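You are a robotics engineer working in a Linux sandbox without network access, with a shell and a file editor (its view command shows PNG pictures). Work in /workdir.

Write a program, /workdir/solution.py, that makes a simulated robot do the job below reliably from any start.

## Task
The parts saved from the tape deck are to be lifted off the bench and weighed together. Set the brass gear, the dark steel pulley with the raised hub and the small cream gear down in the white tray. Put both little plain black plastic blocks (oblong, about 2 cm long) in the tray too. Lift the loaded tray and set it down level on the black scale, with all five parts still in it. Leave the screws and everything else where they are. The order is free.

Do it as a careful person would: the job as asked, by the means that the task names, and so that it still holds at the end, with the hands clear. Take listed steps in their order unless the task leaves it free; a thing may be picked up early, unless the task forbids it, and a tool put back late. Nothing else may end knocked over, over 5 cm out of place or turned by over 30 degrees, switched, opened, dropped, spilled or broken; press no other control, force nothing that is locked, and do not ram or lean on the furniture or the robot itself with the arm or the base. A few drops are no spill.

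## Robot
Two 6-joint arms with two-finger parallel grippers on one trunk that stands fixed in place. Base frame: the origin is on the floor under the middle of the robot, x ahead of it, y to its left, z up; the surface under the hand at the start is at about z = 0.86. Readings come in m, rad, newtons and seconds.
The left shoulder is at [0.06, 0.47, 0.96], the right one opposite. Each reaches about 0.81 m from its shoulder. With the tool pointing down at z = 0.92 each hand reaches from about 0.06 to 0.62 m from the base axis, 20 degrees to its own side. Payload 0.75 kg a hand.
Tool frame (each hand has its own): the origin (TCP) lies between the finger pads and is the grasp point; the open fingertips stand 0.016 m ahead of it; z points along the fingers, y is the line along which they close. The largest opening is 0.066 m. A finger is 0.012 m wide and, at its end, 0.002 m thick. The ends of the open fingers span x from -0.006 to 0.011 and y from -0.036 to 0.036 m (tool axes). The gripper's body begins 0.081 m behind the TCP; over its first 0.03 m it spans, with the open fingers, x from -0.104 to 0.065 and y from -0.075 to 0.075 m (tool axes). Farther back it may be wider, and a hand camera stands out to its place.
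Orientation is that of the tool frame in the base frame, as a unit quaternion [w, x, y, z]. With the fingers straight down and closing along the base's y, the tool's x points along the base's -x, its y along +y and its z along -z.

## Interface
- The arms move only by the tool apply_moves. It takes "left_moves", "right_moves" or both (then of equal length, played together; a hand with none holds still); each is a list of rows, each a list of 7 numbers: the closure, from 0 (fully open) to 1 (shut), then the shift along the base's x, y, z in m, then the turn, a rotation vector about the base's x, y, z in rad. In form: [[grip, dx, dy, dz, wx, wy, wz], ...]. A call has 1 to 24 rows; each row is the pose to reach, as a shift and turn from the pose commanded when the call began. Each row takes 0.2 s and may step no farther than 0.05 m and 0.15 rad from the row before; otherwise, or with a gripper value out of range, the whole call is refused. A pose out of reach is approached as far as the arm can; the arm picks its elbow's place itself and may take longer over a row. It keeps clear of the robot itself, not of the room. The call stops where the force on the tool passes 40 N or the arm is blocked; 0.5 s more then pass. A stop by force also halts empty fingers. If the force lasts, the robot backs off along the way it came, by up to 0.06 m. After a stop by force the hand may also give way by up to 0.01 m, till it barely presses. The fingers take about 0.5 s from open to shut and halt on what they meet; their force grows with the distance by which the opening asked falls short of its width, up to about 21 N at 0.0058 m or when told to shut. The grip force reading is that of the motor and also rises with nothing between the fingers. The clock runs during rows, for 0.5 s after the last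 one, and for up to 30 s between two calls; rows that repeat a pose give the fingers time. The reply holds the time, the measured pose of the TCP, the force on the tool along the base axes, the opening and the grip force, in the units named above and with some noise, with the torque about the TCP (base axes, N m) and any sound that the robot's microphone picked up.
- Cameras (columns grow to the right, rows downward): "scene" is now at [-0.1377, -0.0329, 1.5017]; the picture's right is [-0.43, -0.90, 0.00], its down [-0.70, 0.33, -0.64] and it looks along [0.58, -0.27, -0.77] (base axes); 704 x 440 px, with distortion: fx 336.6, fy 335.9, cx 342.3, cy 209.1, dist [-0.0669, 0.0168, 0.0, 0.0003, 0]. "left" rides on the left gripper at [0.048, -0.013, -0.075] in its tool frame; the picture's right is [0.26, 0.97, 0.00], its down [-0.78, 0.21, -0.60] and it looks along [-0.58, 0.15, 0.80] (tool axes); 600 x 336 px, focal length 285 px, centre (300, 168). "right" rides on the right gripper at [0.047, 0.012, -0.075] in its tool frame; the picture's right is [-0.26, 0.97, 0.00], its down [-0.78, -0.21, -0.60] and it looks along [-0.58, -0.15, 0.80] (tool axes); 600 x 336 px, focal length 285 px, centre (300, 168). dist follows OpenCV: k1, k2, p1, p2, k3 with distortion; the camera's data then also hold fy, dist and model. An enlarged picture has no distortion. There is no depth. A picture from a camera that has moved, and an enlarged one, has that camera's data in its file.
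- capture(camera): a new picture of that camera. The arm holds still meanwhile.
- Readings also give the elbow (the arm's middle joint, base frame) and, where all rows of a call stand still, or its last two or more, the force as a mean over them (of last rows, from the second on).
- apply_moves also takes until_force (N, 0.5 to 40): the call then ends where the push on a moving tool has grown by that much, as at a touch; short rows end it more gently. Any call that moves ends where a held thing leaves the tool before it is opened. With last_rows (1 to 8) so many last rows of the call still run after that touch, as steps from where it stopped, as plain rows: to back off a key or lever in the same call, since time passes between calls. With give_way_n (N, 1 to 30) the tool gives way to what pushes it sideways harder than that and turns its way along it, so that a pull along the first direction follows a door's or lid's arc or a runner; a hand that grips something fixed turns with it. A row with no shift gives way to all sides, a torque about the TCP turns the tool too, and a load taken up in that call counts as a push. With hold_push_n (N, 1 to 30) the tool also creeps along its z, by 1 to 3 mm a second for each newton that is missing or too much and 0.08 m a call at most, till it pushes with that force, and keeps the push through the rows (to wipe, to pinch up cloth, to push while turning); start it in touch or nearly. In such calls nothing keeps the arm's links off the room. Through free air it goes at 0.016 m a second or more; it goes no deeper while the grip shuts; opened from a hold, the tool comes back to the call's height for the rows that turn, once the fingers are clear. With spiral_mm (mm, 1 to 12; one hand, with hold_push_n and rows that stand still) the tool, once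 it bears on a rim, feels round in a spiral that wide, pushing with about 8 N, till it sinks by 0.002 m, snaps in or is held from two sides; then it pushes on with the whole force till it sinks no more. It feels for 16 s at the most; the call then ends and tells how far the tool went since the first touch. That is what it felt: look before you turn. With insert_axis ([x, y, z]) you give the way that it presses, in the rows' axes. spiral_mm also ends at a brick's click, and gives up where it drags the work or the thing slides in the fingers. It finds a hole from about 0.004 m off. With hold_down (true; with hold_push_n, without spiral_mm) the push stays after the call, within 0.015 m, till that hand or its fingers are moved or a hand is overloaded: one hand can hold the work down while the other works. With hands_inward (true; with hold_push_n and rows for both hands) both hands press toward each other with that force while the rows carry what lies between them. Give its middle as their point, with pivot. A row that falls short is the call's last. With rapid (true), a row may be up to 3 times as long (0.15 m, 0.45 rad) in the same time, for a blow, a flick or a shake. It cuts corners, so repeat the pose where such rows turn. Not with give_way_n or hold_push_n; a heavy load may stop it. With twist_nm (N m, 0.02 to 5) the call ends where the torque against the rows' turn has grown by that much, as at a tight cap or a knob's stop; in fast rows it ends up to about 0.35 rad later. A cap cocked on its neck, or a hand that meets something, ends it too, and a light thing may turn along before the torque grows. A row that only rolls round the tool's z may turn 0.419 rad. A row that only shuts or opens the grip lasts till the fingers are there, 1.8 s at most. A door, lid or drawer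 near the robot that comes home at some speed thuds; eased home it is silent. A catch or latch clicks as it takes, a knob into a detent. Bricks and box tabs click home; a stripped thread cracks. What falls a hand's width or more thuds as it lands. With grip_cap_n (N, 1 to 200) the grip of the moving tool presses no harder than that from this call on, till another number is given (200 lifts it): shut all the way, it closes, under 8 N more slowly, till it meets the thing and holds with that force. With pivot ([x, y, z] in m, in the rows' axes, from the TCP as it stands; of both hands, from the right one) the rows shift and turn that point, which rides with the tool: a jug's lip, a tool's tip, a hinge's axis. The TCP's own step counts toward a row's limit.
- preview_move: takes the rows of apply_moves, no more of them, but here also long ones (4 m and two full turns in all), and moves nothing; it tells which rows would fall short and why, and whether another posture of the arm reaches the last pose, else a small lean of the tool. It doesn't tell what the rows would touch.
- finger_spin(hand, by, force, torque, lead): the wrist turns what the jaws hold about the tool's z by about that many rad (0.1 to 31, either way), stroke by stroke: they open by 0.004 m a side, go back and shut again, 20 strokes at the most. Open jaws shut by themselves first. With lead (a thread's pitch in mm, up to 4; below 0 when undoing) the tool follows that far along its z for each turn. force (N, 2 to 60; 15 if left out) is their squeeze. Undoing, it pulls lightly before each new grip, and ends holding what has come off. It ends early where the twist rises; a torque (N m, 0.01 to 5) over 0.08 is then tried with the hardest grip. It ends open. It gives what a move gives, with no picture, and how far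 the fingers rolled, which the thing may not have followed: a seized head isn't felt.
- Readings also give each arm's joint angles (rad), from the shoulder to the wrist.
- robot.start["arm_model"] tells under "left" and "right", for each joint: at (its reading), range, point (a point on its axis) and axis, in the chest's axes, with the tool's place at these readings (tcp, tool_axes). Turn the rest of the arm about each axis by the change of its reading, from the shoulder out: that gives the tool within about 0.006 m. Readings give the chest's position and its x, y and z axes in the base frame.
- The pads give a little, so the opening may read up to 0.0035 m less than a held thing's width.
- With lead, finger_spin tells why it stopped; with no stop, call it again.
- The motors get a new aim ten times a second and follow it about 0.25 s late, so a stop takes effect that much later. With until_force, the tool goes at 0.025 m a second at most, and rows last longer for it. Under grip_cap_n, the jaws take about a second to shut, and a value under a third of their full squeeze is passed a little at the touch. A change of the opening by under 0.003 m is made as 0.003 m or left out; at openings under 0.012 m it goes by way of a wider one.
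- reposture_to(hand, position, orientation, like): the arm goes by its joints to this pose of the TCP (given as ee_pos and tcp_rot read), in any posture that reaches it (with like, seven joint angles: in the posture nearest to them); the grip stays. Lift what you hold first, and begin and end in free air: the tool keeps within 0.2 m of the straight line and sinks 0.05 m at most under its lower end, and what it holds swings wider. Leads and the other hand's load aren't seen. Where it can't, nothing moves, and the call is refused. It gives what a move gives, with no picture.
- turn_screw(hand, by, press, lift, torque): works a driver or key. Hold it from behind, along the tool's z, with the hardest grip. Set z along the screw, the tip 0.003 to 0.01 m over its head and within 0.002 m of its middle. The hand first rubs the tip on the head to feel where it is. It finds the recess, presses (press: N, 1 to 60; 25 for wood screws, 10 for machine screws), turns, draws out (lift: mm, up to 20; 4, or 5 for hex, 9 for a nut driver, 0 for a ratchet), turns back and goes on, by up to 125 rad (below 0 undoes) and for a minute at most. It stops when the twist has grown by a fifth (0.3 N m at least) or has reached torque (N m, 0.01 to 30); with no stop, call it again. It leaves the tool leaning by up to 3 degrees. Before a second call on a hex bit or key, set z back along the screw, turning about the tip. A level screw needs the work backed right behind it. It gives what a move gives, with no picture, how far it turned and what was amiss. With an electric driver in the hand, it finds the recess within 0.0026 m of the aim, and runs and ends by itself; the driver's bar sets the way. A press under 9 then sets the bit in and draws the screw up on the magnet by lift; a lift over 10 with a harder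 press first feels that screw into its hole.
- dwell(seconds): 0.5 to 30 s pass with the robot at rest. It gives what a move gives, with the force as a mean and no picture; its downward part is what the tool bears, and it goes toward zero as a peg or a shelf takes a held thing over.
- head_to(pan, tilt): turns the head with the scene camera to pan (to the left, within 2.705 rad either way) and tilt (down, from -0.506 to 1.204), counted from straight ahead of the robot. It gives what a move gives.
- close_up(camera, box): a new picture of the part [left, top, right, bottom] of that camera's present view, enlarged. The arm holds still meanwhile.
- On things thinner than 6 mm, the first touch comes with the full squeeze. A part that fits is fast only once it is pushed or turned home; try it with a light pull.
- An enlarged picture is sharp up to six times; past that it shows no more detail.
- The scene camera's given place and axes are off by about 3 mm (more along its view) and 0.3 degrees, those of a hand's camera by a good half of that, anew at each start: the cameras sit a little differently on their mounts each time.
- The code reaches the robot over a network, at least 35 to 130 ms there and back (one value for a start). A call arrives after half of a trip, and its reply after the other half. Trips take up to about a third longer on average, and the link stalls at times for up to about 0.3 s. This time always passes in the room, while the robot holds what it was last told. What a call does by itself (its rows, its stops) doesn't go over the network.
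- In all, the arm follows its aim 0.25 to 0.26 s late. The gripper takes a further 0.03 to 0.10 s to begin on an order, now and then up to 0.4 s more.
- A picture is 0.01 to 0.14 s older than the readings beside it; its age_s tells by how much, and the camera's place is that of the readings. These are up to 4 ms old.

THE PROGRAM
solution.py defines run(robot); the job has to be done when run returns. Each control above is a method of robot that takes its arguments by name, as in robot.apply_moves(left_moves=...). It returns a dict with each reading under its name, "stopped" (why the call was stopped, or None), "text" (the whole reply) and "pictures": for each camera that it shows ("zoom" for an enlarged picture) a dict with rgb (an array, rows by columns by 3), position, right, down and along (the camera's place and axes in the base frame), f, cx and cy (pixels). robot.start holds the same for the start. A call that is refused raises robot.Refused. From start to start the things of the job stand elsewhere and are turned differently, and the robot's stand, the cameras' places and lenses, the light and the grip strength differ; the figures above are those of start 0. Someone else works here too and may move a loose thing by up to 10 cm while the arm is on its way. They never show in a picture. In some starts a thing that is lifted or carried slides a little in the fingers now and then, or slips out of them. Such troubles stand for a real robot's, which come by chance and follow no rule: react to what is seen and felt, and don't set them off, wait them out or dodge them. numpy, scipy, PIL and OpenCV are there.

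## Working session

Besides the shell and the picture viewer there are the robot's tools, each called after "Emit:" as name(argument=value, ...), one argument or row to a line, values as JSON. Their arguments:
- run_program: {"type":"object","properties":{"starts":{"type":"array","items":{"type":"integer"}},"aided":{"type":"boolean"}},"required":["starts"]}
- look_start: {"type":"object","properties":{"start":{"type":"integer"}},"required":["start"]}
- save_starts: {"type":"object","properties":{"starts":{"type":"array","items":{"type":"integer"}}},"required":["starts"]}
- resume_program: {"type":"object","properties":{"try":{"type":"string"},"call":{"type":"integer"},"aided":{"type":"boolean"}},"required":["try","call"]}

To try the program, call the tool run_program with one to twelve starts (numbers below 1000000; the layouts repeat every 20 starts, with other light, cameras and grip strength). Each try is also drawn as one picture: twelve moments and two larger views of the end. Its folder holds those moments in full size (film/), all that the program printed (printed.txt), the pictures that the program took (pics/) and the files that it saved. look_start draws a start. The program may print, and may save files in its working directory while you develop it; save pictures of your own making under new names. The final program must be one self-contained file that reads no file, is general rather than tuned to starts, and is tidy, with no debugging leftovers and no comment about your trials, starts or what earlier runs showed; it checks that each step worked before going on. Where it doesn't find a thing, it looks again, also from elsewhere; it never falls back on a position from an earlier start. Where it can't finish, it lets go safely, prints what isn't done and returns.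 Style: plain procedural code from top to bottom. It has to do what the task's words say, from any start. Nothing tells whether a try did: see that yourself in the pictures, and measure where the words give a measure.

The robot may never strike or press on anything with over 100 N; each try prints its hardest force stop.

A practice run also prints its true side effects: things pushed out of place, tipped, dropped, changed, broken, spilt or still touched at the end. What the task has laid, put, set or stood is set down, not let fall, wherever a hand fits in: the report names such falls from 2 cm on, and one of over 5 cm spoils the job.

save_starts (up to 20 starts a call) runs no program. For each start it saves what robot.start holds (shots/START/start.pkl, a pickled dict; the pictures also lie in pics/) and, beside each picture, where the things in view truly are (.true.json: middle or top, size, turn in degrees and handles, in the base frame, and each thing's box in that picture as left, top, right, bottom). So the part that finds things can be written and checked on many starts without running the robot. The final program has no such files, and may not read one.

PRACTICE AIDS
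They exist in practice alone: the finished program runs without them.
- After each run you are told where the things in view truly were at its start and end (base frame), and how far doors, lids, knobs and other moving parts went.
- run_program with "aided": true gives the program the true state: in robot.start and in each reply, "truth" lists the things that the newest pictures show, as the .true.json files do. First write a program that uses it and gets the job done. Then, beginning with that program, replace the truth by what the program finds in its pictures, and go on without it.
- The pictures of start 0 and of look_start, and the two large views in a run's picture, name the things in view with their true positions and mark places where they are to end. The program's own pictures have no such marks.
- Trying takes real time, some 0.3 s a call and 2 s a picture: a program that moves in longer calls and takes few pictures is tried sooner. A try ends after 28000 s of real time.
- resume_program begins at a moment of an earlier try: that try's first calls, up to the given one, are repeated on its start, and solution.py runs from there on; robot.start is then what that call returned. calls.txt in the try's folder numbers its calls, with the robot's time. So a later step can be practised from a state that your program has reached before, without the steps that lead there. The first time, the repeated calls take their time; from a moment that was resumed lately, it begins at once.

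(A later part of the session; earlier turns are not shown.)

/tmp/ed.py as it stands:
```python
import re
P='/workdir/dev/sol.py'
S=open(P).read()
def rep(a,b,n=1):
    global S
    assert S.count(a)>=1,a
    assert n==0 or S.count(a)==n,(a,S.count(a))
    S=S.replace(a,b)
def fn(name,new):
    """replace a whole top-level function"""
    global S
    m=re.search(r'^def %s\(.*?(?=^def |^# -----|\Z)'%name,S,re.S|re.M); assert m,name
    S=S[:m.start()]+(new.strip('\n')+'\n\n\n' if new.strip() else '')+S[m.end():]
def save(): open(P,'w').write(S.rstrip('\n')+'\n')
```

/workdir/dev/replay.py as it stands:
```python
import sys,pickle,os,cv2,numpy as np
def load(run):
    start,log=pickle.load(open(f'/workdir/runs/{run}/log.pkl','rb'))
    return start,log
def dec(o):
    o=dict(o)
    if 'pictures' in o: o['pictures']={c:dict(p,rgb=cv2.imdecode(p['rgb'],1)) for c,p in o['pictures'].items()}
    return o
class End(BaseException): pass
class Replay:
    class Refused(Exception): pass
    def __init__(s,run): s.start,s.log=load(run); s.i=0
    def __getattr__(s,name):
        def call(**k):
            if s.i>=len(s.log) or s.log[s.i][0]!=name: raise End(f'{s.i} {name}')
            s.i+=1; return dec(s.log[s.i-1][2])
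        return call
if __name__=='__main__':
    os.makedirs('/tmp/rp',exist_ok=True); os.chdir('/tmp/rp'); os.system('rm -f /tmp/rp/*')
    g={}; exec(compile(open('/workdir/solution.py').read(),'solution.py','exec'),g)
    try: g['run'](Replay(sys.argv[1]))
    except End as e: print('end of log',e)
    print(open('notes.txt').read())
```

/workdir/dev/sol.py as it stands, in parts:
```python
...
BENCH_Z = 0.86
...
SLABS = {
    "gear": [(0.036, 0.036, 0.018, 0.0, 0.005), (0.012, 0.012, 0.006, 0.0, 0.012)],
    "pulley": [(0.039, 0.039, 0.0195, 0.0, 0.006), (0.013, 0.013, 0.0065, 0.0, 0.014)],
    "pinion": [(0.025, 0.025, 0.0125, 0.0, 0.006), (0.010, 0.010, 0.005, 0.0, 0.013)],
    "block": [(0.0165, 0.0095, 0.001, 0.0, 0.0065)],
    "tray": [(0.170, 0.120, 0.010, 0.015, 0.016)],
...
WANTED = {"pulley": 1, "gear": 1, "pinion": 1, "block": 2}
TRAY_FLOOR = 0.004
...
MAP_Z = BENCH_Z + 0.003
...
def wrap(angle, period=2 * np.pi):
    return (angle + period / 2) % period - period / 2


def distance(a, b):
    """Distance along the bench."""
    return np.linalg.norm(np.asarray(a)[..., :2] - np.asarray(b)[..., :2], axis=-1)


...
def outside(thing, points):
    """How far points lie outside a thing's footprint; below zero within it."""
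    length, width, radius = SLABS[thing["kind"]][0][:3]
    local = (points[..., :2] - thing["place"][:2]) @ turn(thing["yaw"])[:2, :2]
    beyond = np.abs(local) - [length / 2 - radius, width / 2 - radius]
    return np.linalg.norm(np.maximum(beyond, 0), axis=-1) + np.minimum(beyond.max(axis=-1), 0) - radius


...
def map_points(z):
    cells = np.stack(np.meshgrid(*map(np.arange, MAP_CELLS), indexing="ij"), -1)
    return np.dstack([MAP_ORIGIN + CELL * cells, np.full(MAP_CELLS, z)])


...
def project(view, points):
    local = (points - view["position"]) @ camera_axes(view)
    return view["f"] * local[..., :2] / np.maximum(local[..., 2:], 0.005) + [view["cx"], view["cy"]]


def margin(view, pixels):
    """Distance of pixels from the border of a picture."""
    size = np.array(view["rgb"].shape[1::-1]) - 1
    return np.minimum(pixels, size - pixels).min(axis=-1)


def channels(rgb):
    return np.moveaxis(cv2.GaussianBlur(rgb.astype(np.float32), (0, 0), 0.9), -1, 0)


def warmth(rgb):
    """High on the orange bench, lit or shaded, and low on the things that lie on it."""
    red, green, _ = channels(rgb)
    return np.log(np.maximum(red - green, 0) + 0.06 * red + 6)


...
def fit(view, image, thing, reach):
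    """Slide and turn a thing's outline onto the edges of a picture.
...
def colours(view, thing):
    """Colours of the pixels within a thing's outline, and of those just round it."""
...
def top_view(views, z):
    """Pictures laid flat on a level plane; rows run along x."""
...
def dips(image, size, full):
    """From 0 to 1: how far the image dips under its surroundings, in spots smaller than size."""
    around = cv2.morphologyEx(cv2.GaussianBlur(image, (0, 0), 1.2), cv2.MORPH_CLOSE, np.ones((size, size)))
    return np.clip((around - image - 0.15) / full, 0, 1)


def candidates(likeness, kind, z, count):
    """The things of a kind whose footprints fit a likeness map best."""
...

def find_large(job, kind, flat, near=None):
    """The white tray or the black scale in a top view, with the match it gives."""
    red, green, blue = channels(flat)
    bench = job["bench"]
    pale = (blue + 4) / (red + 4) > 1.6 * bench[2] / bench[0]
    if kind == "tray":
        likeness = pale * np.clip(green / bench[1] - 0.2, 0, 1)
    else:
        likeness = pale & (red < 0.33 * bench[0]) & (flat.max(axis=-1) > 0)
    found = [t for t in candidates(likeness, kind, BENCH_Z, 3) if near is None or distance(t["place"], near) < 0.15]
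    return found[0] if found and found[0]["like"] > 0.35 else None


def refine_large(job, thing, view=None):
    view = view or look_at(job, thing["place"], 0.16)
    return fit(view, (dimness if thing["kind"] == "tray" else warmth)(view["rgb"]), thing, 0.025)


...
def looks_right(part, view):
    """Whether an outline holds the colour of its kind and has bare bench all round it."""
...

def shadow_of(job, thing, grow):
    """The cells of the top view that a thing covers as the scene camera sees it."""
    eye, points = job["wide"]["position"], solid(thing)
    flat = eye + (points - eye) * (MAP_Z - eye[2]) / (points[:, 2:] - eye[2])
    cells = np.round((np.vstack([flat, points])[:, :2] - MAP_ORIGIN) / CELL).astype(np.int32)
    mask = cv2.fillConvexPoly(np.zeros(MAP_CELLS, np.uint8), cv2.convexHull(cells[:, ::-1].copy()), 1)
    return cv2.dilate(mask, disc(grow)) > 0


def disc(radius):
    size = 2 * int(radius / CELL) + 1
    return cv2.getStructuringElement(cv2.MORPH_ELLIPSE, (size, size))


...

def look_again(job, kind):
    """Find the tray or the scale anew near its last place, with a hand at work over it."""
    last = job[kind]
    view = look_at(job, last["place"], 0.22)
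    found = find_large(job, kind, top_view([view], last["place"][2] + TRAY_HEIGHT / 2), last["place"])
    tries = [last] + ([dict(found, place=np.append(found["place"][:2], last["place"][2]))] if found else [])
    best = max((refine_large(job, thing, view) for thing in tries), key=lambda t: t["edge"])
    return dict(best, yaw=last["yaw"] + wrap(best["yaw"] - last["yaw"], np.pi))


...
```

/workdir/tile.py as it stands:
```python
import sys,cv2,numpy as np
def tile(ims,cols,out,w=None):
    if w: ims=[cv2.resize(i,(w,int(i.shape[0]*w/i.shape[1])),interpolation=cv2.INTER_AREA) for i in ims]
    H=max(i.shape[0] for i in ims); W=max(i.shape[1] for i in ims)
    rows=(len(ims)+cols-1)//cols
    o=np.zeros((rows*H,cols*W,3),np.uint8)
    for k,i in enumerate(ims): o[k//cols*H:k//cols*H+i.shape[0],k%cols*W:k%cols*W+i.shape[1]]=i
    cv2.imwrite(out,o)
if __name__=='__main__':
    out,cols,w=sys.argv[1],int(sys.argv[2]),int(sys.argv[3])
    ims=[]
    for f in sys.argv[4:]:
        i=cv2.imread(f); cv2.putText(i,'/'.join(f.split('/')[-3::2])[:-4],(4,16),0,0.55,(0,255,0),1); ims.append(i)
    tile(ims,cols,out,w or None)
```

```bash
cd /workdir; cat > dev/stats.py <<'E'
import sys,glob,collections; sys.path.insert(0,'/workdir/dev')
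from replay import *
from an import tile
exec(open('/workdir/dev/sol.py').read())
np.set_printoptions(suppress=True,linewidth=200,precision=2)
NM={'gear':'brass gear','pulley':'drive pulley','pinion':'nylon pinion','block':'catch block'}
def surveys(pats):
    for pat in pats:
      for r in sorted(glob.glob('/workdir/runs/'+pat)):
        D=pickle.load(open(r+'/log.pkl','rb'))
        if isinstance(D,dict):
            yield r.split('/')[-1],[e['pic'] for e in D['log'] if e['tag']=='tile'],D['truth']
        else:
            z=[];T=list(D[0].get('truth',[]))
            for n,k,o in D[1]:
                if n=='close_up' and abs(k['box'][2]-k['box'][0]-z0)<3 if z else n=='close_up':
                    z0=k['box'][2]-k['box'][0]; z.append(dec(o)['pictures']['zoom']); T+=o.get('truth',[])
                elif z: break
            yield r.split('/')[-1],z,T
if __name__=='__main__':
  for r,tl,T in surveys(sys.argv[1:]):
    flat=top_view(tl,MAP_Z); w=warmth(flat); out=[]
    for part in candidates(dips(w,21,0.7),'block',BENCH_Z,14):
        v=max(tl,key=lambda v:margin(v,project(v,part['place'])))
        part=fit(v,warmth(v['rgb']),part,0.004); ok=looks_right(part,v)
        true=any(t['name']=='catch block' and distance(t['centre'],part['place'])<0.016 for t in T)
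        a,b=colours(v,part)
        if 'clear' in part and (true or part['like']+part['share']+part['clear']>2.3):
            print(r[4:],'T' if true else '-','ok' if ok else '  ',part['place'][:2],'like %.2f share %.2f edge %.2f clear %.2f'%tuple(part[k] for k in ('like','share','edge','clear')),np.median(a,0),np.median(b,0))
E
python3 dev/stats.py '005_*' '008_*'
```

```text
start100 T ok [ 0.63 -0.15] like 0.91 share 1.00 edge 0.80 clear 1.00 [43.5 27.  14. ] [225. 151.  83.]
start100 T ok [ 0.48 -0.09] like 0.88 share 0.95 edge 0.69 clear 1.00 [37. 28. 18.] [177.5 115.   62. ]
start100 -    [ 0.72 -0.44] like 0.79 share 0.91 edge 0.72 clear 1.00 [79. 37. 24.] [185.  70.  41.]
start100 -    [ 0.53 -0.6 ] like 0.77 share 0.77 edge 0.52 clear 0.92 [26.  11.5  3. ] [144.  81.  32.]
start100 -    [ 0.72 -0.44] like 0.76 share 0.91 edge 0.72 clear 1.00 [79. 37. 24.] [185.  70.  41.]
start100 -    [ 0.72 -0.46] like 0.73 share 1.00 edge 0.80 clear 1.00 [104.  73.  45.] [190.5  71.   41. ]
start100 -    [ 0.72 -0.5 ] like 0.67 share 1.00 edge 0.95 clear 1.00 [43. 34. 26.] [202.  74.  43.]
start100 -    [ 0.72 -0.5 ] like 0.67 share 1.00 edge 0.95 clear 1.00 [43. 34. 26.] [202.  74.  43.]
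start101 T ok [ 0.6  -0.13] like 0.93 share 1.00 edge 0.83 clear 1.00 [40. 24.  9.] [231. 150.  81.]
start101 T ok [0.42 0.07] like 0.93 share 0.98 edge 0.86 clear 1.00 [29. 19. 10.] [187. 119.  64.]
start101 -    [ 0.72 -0.39] like 0.79 share 1.00 edge 0.77 clear 1.00 [83.5 47.  21.5] [191.  71.  42.]
start101 -    [ 0.69 -0.29] like 0.78 share 0.53 edge 0.41 clear 1.00 [138.  87.  44.] [185. 114.  58.]
start101 - ok [ 0.53 -0.62] like 0.75 share 0.97 edge 0.67 clear 0.91 [29. 13.  4.] [128.  72.  31.]
start101 -    [ 0.72 -0.41] like 0.75 share 1.00 edge 0.81 clear 1.00 [123.5  82.5  49. ] [196.  73.  43.]
start101 -    [ 0.53 -0.55] like 0.68 share 0.97 edge 0.72 clear 0.87 [24.5 10.   3. ] [135.   74.5  30. ]
start101 -    [ 0.72 -0.45] like 0.67 share 1.00 edge 0.96 clear 1.00 [46. 36. 26.] [208.  75.  44.]
start104 T ok [ 0.4  -0.12] like 0.90 share 1.00 edge 0.75 clear 1.00 [31. 23. 13.] [190. 130.  76.]
start104 T ok [ 0.47 -0.08] like 0.89 share 1.00 edge 0.74 clear 1.00 [26. 21. 12.] [99. 64. 36.]
start104 -    [ 0.72 -0.39] like 0.80 share 1.00 edge 0.76 clear 1.00 [89. 61. 38.] [192.  76.  48.]
start104 -    [ 0.72 -0.41] like 0.79 share 1.00 edge 0.81 clear 1.00 [124.  95.  56.] [195.  78.  48.]
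start104 -    [ 0.69 -0.28] like 0.77 share 0.53 edge 0.42 clear 1.00 [134.  93.  53.] [181.5 120.   66. ]
start104 - ok [ 0.53 -0.62] like 0.75 share 0.91 edge 0.63 clear 0.90 [33. 17.  6.] [127.  76.  35.]
start104 - ok [ 0.53 -0.55] like 0.72 share 0.97 edge 0.67 clear 0.88 [31. 16.  4.] [134.  79.  34.]
start104 -    [ 0.55 -0.11] like 0.70 share 0.89 edge 0.56 clear 0.76 [66. 47. 27.] [166. 116.  69.]
start104 -    [ 0.72 -0.45] like 0.67 share 1.00 edge 0.95 clear 1.00 [68. 57. 50.] [206.5  81.   50. ]
start104 -    [ 0.72 -0.45] like 0.67 share 1.00 edge 0.95 clear 1.00 [68. 57. 50.] [206.5  81.   50. ]
start105 T ok [ 0.41 -0.01] like 0.95 share 1.00 edge 0.77 clear 1.00 [36. 25. 15.] [195. 134.  84.]
start105 T ok [ 0.64 -0.17] like 0.90 share 1.00 edge 0.78 clear 1.00 [48.  34.5 22.5] [235.5 163.   95. ]
start105 -    [ 0.73 -0.4 ] like 0.79 share 1.00 edge 0.77 clear 1.00 [118.  90.  58.] [197.  80.  54.]
start105 -    [ 0.73 -0.4 ] like 0.79 share 1.00 edge 0.77 clear 1.00 [118.  90.  58.] [197.  80.  54.]
start105 -    [ 0.73 -0.42] like 0.77 share 1.00 edge 0.83 clear 1.00 [115.   86.   52.5] [203.  82.  54.]
start105 - ok [ 0.54 -0.62] like 0.75 share 0.97 edge 0.64 clear 0.91 [35. 19.  7.] [132.  80.  38.]
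start105 -    [ 0.54 -0.56] like 0.70 share 0.97 edge 0.67 clear 0.88 [31. 16.  5.] [138.5  83.5  38. ]
start105 -    [ 0.73 -0.46] like 0.67 share 1.00 edge 0.96 clear 1.00 [71.  60.5 56.5] [214.  86.  56.]
start106 T ok [ 0.42 -0.14] like 0.94 share 0.98 edge 0.75 clear 1.00 [28. 21. 12.] [160. 108.  63.]
start106 T ok [ 0.61 -0.11] like 0.87 share 1.00 edge 0.84 clear 1.00 [33.5 25.  16. ] [205. 140.  78.]
start106 -    [ 0.7  -0.28] like 0.83 share 0.50 edge 0.41 clear 1.00 [109.5  75.   41. ] [163. 106.  57.]
start106 -    [ 0.73 -0.39] like 0.78 share 0.94 edge 0.75 clear 1.00 [69.5 39.  23. ] [166.  65.  41.]
start106 -    [ 0.73 -0.39] like 0.77 share 0.94 edge 0.75 clear 1.00 [69.5 39.  23. ] [166.  65.  41.]
start106 -    [ 0.73 -0.41] like 0.73 share 1.00 edge 0.81 clear 1.00 [86. 60. 33.] [173.  67.  41.]
start106 -    [ 0.53 -0.55] like 0.69 share 0.95 edge 0.69 clear 0.89 [19.   9.5  3. ] [126.   73.5  31. ]
start106 -    [ 0.72 -0.45] like 0.67 share 1.00 edge 0.96 clear 1.00 [38.5 33.  27. ] [182.  69.  42.]
start108 T ok [ 0.31 -0.03] like 0.94 share 1.00 edge 0.78 clear 1.00 [27.  17.5  7. ] [166. 108.  60.]
start108 T ok [ 0.61 -0.15] like 0.87 share 1.00 edge 0.79 clear 1.00 [39. 28. 16.] [203. 135.  73.]
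start108 -    [ 0.74 -0.44] like 0.79 share 0.94 edge 0.71 clear 1.00 [76. 38. 22.] [171.  64.  37.]
start108 -    [ 0.74 -0.44] like 0.77 share 0.94 edge 0.71 clear 1.00 [74. 36. 21.] [172.  64.  37.]
start108 -    [ 0.74 -0.46] like 0.71 share 1.00 edge 0.79 clear 1.00 [108.5  77.5  45.5] [177.  65.  37.]
start108 -    [ 0.73 -0.5 ] like 0.67 share 1.00 edge 0.94 clear 1.00 [49. 38. 29.] [186.  67.  38.]
start109 T ok [ 0.44 -0.1 ] like 0.94 share 1.00 edge 0.79 clear 1.00 [37. 26. 14.] [195. 130.  74.]
start109 T    [ 0.47 -0.19] like 0.88 share 0.89 edge 0.58 clear 1.00 [35.5 30.  21. ] [76. 45. 22.]
start109 -    [ 0.7  -0.33] like 0.81 share 0.52 edge 0.42 clear 1.00 [142.5  94.   49. ] [193. 123.  66.]
start109 -    [ 0.73 -0.44] like 0.79 share 0.94 edge 0.74 clear 1.00 [84.5 45.  28. ] [198.   77.5  47. ]
start109 -    [ 0.73 -0.46] like 0.72 share 1.00 edge 0.81 clear 1.00 [120.  87.  53.] [204.  79.  49.]
start109 - ok [ 0.54 -0.6 ] like 0.70 share 0.97 edge 0.68 clear 0.89 [30. 14.  4.] [145.  84.  35.]
start109 -    [ 0.73 -0.5 ] like 0.67 share 1.00 edge 0.96 clear 1.00 [50. 43. 35.] [217.  83.  50.]
start109 -    [ 0.73 -0.5 ] like 0.67 share 1.00 edge 0.96 clear 1.00 [50. 43. 35.] [217.  83.  50.]
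start113 T ok [0.45 0.09] like 0.95 share 1.00 edge 0.76 clear 1.00 [39. 24. 11.] [198. 134.  73.]
start113 T ok [0.53 0.01] like 0.88 share 1.00 edge 0.76 clear 1.00 [41.5 30.  15.5] [199. 134.  75.]
start113 - ok [ 0.58 -0.56] like 0.72 share 0.97 edge 0.69 clear 0.89 [32. 15.  4.] [130.5  77.   33. ]
start113 -    [ 0.6  -0.06] like 0.69 share 0.88 edge 0.56 clear 0.77 [71.5 48.  26.5] [170. 115.  65.]
start113 -    [ 0.58 -0.5 ] like 0.68 share 0.95 edge 0.68 clear 0.87 [28. 14.  4.] [137.5  80.   32. ]
start115 T ok [ 0.61 -0.13] like 0.94 share 1.00 edge 0.80 clear 1.00 [40. 28. 14.] [220. 149.  82.]
start115 T ok [ 0.41 -0.02] like 0.91 share 1.00 edge 0.82 clear 1.00 [27.  17.5  8. ] [177. 118.  67.]
start115 -    [ 0.7  -0.29] like 0.81 share 0.55 edge 0.43 clear 1.00 [127.  83.  44.] [176. 113.  59.]
start115 -    [ 0.74 -0.4 ] like 0.79 share 1.00 edge 0.76 clear 1.00 [78. 36. 24.] [180.  69.  42.]
start115 -    [ 0.74 -0.4 ] like 0.77 share 1.00 edge 0.76 clear 1.00 [79. 40. 26.] [179.  69.  42.]
start115 -    [ 0.74 -0.42] like 0.74 share 1.00 edge 0.81 clear 1.00 [122.  85.  52.] [186.  71.  43.]
start115 - ok [ 0.54 -0.63] like 0.73 share 0.97 edge 0.64 clear 0.90 [28. 14.  4.] [125.  73.  32.]
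start115 -    [ 0.54 -0.56] like 0.67 share 0.97 edge 0.70 clear 0.88 [26. 12.  4.] [131.5  75.   31. ]
start116 T ok [0.42 0.13] like 0.97 share 1.00 edge 0.78 clear 1.00 [35. 23. 11.] [188. 122.  66.]
start116 T    [ 0.54 -0.11] like 0.91 share 1.00 edge 0.76 clear 1.00 [25. 19. 13.] [65. 37. 17.]
start116 -    [ 0.59 -0.58] like 0.69 share 0.94 edge 0.65 clear 0.90 [30.  13.5  4. ] [126.  73.  32.]
start116 -    [ 0.6  -0.07] like 0.67 share 0.91 edge 0.57 clear 0.73 [70. 46. 24.] [170.5 115.5  66. ]
start1 T ok [ 0.59 -0.13] like 0.95 share 1.00 edge 0.74 clear 1.00 [41. 27. 13.] [225. 151.  85.]
start1 T ok [0.42 0.07] like 0.93 share 0.98 edge 0.80 clear 1.00 [27. 19. 10.] [181. 119.  69.]
start1 -    [ 0.71 -0.39] like 0.79 share 1.00 edge 0.76 clear 1.00 [77.  47.5 27.5] [185.  72.  46.]
start1 -    [ 0.71 -0.41] like 0.79 share 1.00 edge 0.81 clear 1.00 [125.  98.  60.] [191.  73.  47.]
start1 - ok [ 0.52 -0.61] like 0.78 share 0.97 edge 0.65 clear 0.91 [32.5 16.   4. ] [124.  72.  33.]
start1 - ok [ 0.52 -0.55] like 0.72 share 0.97 edge 0.69 clear 0.89 [29.  12.   3.5] [133.  77.  33.]
start1 -    [ 0.54 -0.11] like 0.71 share 0.84 edge 0.56 clear 0.75 [60. 42. 23.] [167. 113.  66.]
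start1 -    [ 0.71 -0.45] like 0.68 share 1.00 edge 0.95 clear 1.00 [60. 47. 41.] [201.  76.  48.]
start2 T    [ 0.47 -0.16] like 0.92 share 1.00 edge 0.78 clear 1.00 [24.5 18.  14. ] [63. 36. 15.]
start2 T ok [ 0.4  -0.06] like 0.91 share 1.00 edge 0.79 clear 1.00 [28. 18. 10.] [182. 119.  69.]
start2 -    [ 0.72 -0.39] like 0.79 share 1.00 edge 0.76 clear 1.00 [86.  43.5 21.5] [184.  70.  44.]
start2 -    [ 0.72 -0.41] like 0.77 share 1.00 edge 0.82 clear 1.00 [136. 103.  59.] [189.   71.5  44. ]
start2 - ok [ 0.53 -0.62] like 0.75 share 0.97 edge 0.66 clear 0.93 [34. 17.  5.] [130.  75.  34.]
start2 - ok [ 0.53 -0.55] like 0.72 share 0.98 edge 0.72 clear 0.90 [27.5 12.   3. ] [134.5  77.   33. ]
start2 -    [ 0.55 -0.11] like 0.71 share 0.88 edge 0.55 clear 0.78 [60. 40. 21.] [169.5 112.   62. ]
start2 -    [ 0.72 -0.45] like 0.67 share 1.00 edge 0.95 clear 1.00 [54. 42. 34.] [201.  76.  46.]
start3 T ok [ 0.44 -0.06] like 0.92 share 1.00 edge 0.83 clear 1.00 [29.  20.5  9. ] [151.  97.  55.]
start3 T ok [0.41 0.18] like 0.91 share 1.00 edge 0.82 clear 1.00 [30.5 20.  10. ] [188. 125.  68.]
start3 -    [ 0.73 -0.34] like 0.79 share 1.00 edge 0.78 clear 1.00 [100.   57.   30.5] [197.  78.  48.]
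start3 -    [ 0.69 -0.24] like 0.79 share 0.52 edge 0.43 clear 1.00 [141.  93.  49.] [189. 123.  65.]
start3 -    [ 0.72 -0.36] like 0.77 share 1.00 edge 0.83 clear 1.00 [129.  96.  57.] [204.  79.  49.]
start3 -    [ 0.53 -0.57] like 0.73 share 0.89 edge 0.65 clear 0.90 [29. 14.  4.] [125.  74.  33.]
start7 T ok [0.41 0.06] like 0.93 share 1.00 edge 0.83 clear 1.00 [29. 19.  9.] [179. 118.  64.]
start7 T ok [ 0.45 -0.13] like 0.90 share 1.00 edge 0.79 clear 0.92 [26. 19. 11.] [105.  65.  34.]
start7 -    [ 0.69 -0.28] like 0.79 share 0.52 edge 0.42 clear 1.00 [130.  87.  45.] [174. 113.  59.]
start7 -    [ 0.72 -0.38] like 0.79 share 1.00 edge 0.76 clear 1.00 [81. 35. 20.] [182.  70.  43.]
start7 -    [ 0.72 -0.4 ] like 0.76 share 1.00 edge 0.82 clear 1.00 [123.5  88.   51. ] [187.  71.  42.]
start7 - ok [ 0.53 -0.61] like 0.73 share 0.97 edge 0.68 clear 0.91 [32. 16.  5.] [127.  74.  34.]
start7 - ok [ 0.53 -0.55] like 0.70 share 0.97 edge 0.72 clear 0.88 [26. 10.  3.] [134.5  77.   32. ]
```

```bash
cd /workdir/runs; python3 ../tile.py /tmp/t.png 3 500 008_start1/v322* 008_start3/v304* 008_start7/v365* 008_start2/v240_tray* 008_start2/v218* 008_start3/v264_tray* 2>&1 | tail -1; ls 008_start2 | grep -c jpg; ls 008_start2/v2[0-4]*
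```

```text
AttributeError: 'NoneType' object has no attribute 'shape'
70
008_start2/v209_sight.jpg
008_start2/v240_tray.jpg
008_start2/v245_sight.jpg
```

```bash
cd /workdir/runs; python3 ../tile.py /tmp/t.png 3 500 008_start1/v322* 008_start3/v304* 008_start7/v365* 008_start2/v240_tray* 008_start1/v285_tray* 008_start3/v264_tray* && echo ok
```

```text
ok
```

View /tmp/t.png

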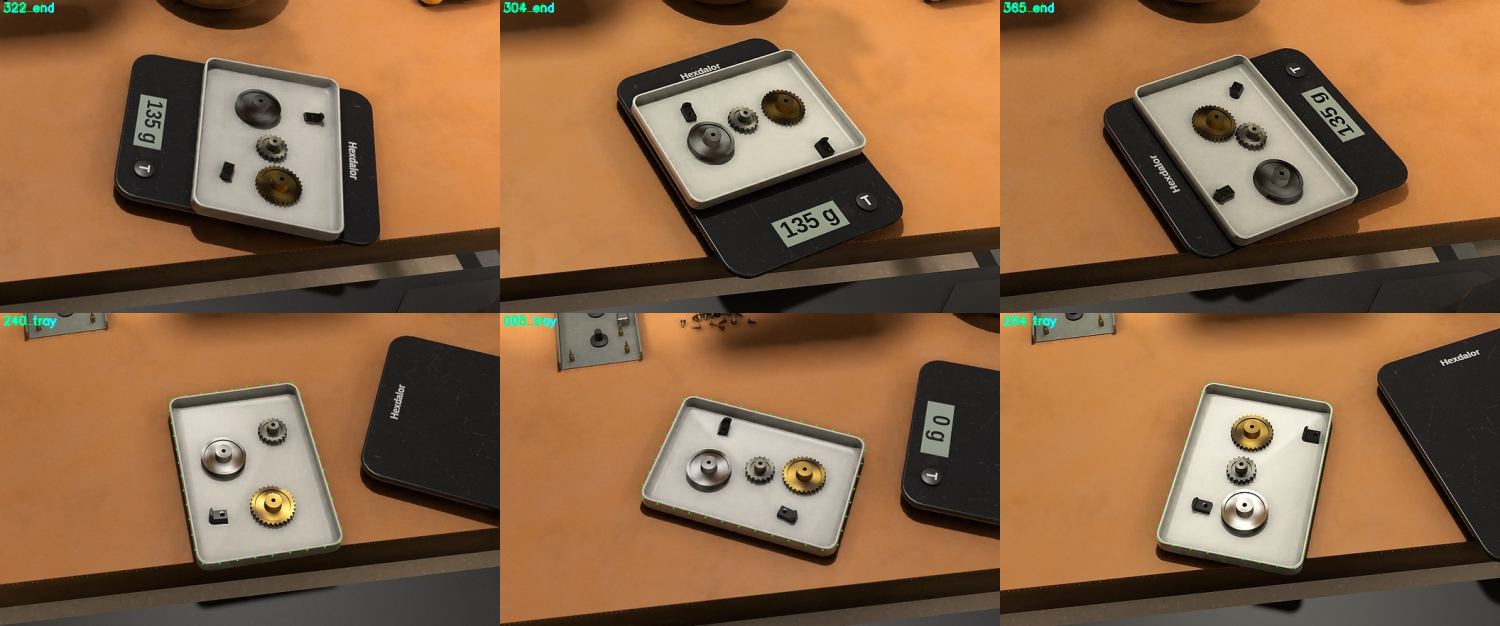

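```bash
cd /workdir; cat > /tmp/e.py <<'E'
exec(open('/tmp/ed.py').read())
fn('dimness','''
def blueness(rgb):
    return np.log(channels(rgb)[2] + 6)
''')
fn('refine_large','''
def refine_large(view, thing, reach):
    image = warmth(view["rgb"])
    return fit(view, image - blueness(view["rgb"]) if thing["kind"] == "tray" else image, thing, reach)
''')
fn('look_again','''
def look_again(job, last):
    """The tray or the scale as it stands now, seen past a hand: the same dict if it has not moved."""
    view = look_at(job, last["place"], 0.22)
    still = refine_large(view, last, 0.003)
    top = last["place"][2] + SLABS[last["kind"]][0][4]
    tries = [last] + [dict(found, place=np.append(found["place"][:2], last["place"][2]))
                      for found in find_large(job, last["kind"], top_view([view], top))]
    best = max((refine_large(view, thing, reach) for thing in tries for reach in (0.01, 0.025)),
               key=lambda thing: thing["edge"])
    if best["edge"] < still["edge"] + 0.06:
        return last
    return dict(best, yaw=last["yaw"] + wrap(best["yaw"] - last["yaw"], np.pi))
''')
fn('find_large','''
def find_large(job, kind, flat):
    """Where the white tray or the black scale may be in a top view, the best match first."""
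    red, green, blue = channels(flat)
    bench = job["bench"]
    pale = (blue + 4) / (red + 4) > 1.6 * bench[2] / bench[0]
    if kind == "tray":
        likeness = pale * np.clip(green / bench[1] - 0.2, 0, 1)
    else:
        likeness = pale & (red < 0.33 * bench[0]) & (flat.max(axis=-1) > 0)
    return [thing for thing in candidates(likeness, kind, BENCH_Z, 2) if thing["like"] > 0.25]
''')
rep('def shadow_of(','''def find_loaded(view, tray):
    """The parts that lie in the tray."""
    floor = tray["place"][2] + TRAY_FLOOR
    flat, points = top_view([view], floor + 0.004), map_points(floor)
    _, green, blue = channels(flat) + 5
    free = outside(tray, points) < -0.005
    dark = dips(blueness(flat), 51, 1.0) * free
    filled = ndimage.binary_fill_holes(cv2.morphologyEx(np.uint8(dark > 0.05), cv2.MORPH_CLOSE, disc(0.002)))
    loaded = []
    for kind, likeness, least in (("gear", green > 1.4 * blue, 0.4), ("pulley", filled, 0.62),
                                  ("pinion", filled, 0.55), ("block", dark > 0.85, 0.3)):
        for part in candidates(likeness & free, kind, floor, WANTED[kind]):
            note("in tray", kind, part["like"])
            if part["like"] > least:
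                loaded.append(part)
                free &= outside(part, points) > 0.004
    return loaded


def shadow_of(''')
save()
E
python3 /tmp/e.py; cat > /tmp/k.py <<'E'
import sys,glob,collections; sys.path.insert(0,'/workdir/dev')
from replay import *
from an import tile
exec(open('/workdir/dev/sol.py').read())
np.set_printoptions(suppress=True,linewidth=200,precision=1)
rng=np.random.default_rng(0); N=[]
def note(*a,**k): N.append(a[1][:2]+'%.2f'%a[2])
for r in sys.argv[1:]:
    start,log=load(r); tray=None; bias=None; seen=set()
    job={'bench':np.array([185.,120,66])}
    for i,(n,k,o) in enumerate(log):
        for t in o.get('truth',[]):
            if t['name']=='drip tray' and 'centre' in t: tray=dict(kind='tray',place=np.array(t['centre'])-[0,0,.008],yaw=np.radians(t['yaw']))
        if n!='close_up' or tray is None: continue
        v=dec(o)['pictures']['zoom']
        if np.linalg.norm(project(v,tray['place'])-[352,220])>60: continue
        alone=log[i-1][0]!='close_up'
        if not alone and (i+1==len(log) or log[i+1][0]!='close_up' or log[i+1][1]['box'][2]-log[i+1][1]['box'][0]>220) and k['box'][2]-k['box'][0]<220 or i+1==len(log):
            f=refine_large(v,dict(tray,place=tray['place']+[.01,0,0]),0.025); bias=f['place']-tray['place']
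            N.clear(); L=find_loaded(v,f); key=tuple(sorted(p['kind'] for p in L))+(i+1==len(log),)
            if key not in seen: print(r[4:],i+1,bias[:2]*1000,'%.2f'%f['edge'],*N,len(L))
            seen.add(key)
        elif alone and k['box'][2]-k['box'][0]>220 and bias is not None and abs(tray['place'][2]-.86)<.003 and (log[i+1][0]!='close_up'):
            look_at=lambda *a:v; true=dict(tray,place=tray['place']+bias); out=[]
            for d in (0,0.02,0.05,0.09):
                a=rng.uniform(0,6.3); last=dict(true,place=true['place']+d*np.array([np.cos(a),np.sin(a),0]),yaw=true['yaw']+(d>0)*rng.uniform(-.3,.3))
                f=look_again(job,last); out.append('%.0f/%.0f'%(distance(f['place'],true['place'])*1000,np.degrees(wrap(f['yaw']-true['yaw'],np.pi))))
            print('      again',i+1,*out,'%.2f'%refine_large(v,true,0.003)['edge'])
E
time python3 /tmp/k.py 008_start1 008_start2 008_start3 008_start7
```

```text
start1 12 [-6.   0.6] 0.89 ge0.00 pu0.08 pi0.14 bl0.02 bl0.02 0
      again 47 0/0 1/1 1/1 1/1 0.67
start1 72 [-6.   0.6] 0.89 ge0.01 pu0.72 pi0.14 bl0.03 bl0.03 1
      again 115 0/0 0/-0 0/-0 0/-0 0.75
start1 134 [-6.2  0.2] 0.89 ge0.99 pu0.72 pi0.14 bl0.02 bl0.02 2
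      again 158 0/0 1/-1 1/-1 1/-1 0.67
start1 184 [-6.2  0.2] 0.89 ge0.99 pu0.65 pi0.90 bl0.02 bl0.02 3
      again 208 0/0 1/-1 1/-1 1/-1 0.64
start1 236 [-6.2  0.4] 0.89 ge0.99 pu0.71 pi0.90 bl0.81 bl0.81 5
      again 262 0/0 0/0 0/0 0/0 0.79
start1 322 [-5.2  4.7] 0.75 ge0.99 pu0.83 pi0.89 bl0.89 bl0.87 5
start2 12 [-2.7  2.5] 0.95 ge0.00 pu0.08 pi0.14 bl0.04 bl0.04 0
      again 49 0/0 5/1 5/1 5/1 0.70
start2 73 [-2.7  2.5] 0.95 ge0.02 pu0.93 pi0.13 bl0.04 bl0.04 1
      again 110 0/0 5/-0 5/-0 5/-0 0.56
start2 131 [-2.9  2.5] 0.94 ge1.00 pu0.93 pi0.14 bl0.04 bl0.04 2
      again 154 5/0 5/0 5/0 5/0 0.65
start2 180 [-2.9  2.5] 0.94 ge1.00 pu0.93 pi0.88 bl0.04 bl0.04 3
      again 218 0/0 5/1 5/1 5/1 0.70
start2 240 [-2.9  2.5] 0.94 ge1.00 pu0.93 pi0.89 bl0.50 bl0.50 5
start2 576 [-2.1  3.5] 0.89 ge1.00 pu0.82 pi0.86 bl0.89 bl0.00 4
start3 12 [-1.5 -0.4] 0.98 ge0.00 pu0.07 pi0.10 bl0.01 bl0.01 0
      again 47 6/0 5/0 190/-54 190/-54 0.41
start3 70 [-1.5 -0.4] 0.98 ge0.04 pu0.77 pi0.11 bl0.01 bl0.01 1
      again 90 0/0 1/-0 44/-1 189/-71 0.72
start3 112 [-1.5 -0.4] 0.98 ge1.00 pu0.77 pi0.10 bl0.01 bl0.01 2
      again 133 7/0 6/0 184/-52 184/-52 0.50
start3 162 [-1.5 -0.8] 0.98 ge0.99 pu0.77 pi0.87 bl0.00 bl0.00 3
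      again 197 0/0 0/-0 0/-0 0/-0 0.63
start3 220 [-1.9  0. ] 0.97 ge1.00 pu0.76 pi0.87 bl0.90 bl0.02 4
      again 243 0/0 0/0 0/0 0/0 0.80
start3 264 [-1.7  0. ] 0.98 ge1.00 pu0.78 pi0.88 bl0.90 bl0.88 5
start3 304 [-2.5  0.4] 0.86 ge1.00 pu0.72 pi0.73 bl0.97 bl0.92 5
start7 365 [-0.5  8.2] 0.81 ge1.00 pu0.79 pi0.85 bl0.97 bl0.91 5
real	0m42.160s
user	0m41.693s
sys	0m0.784s
```

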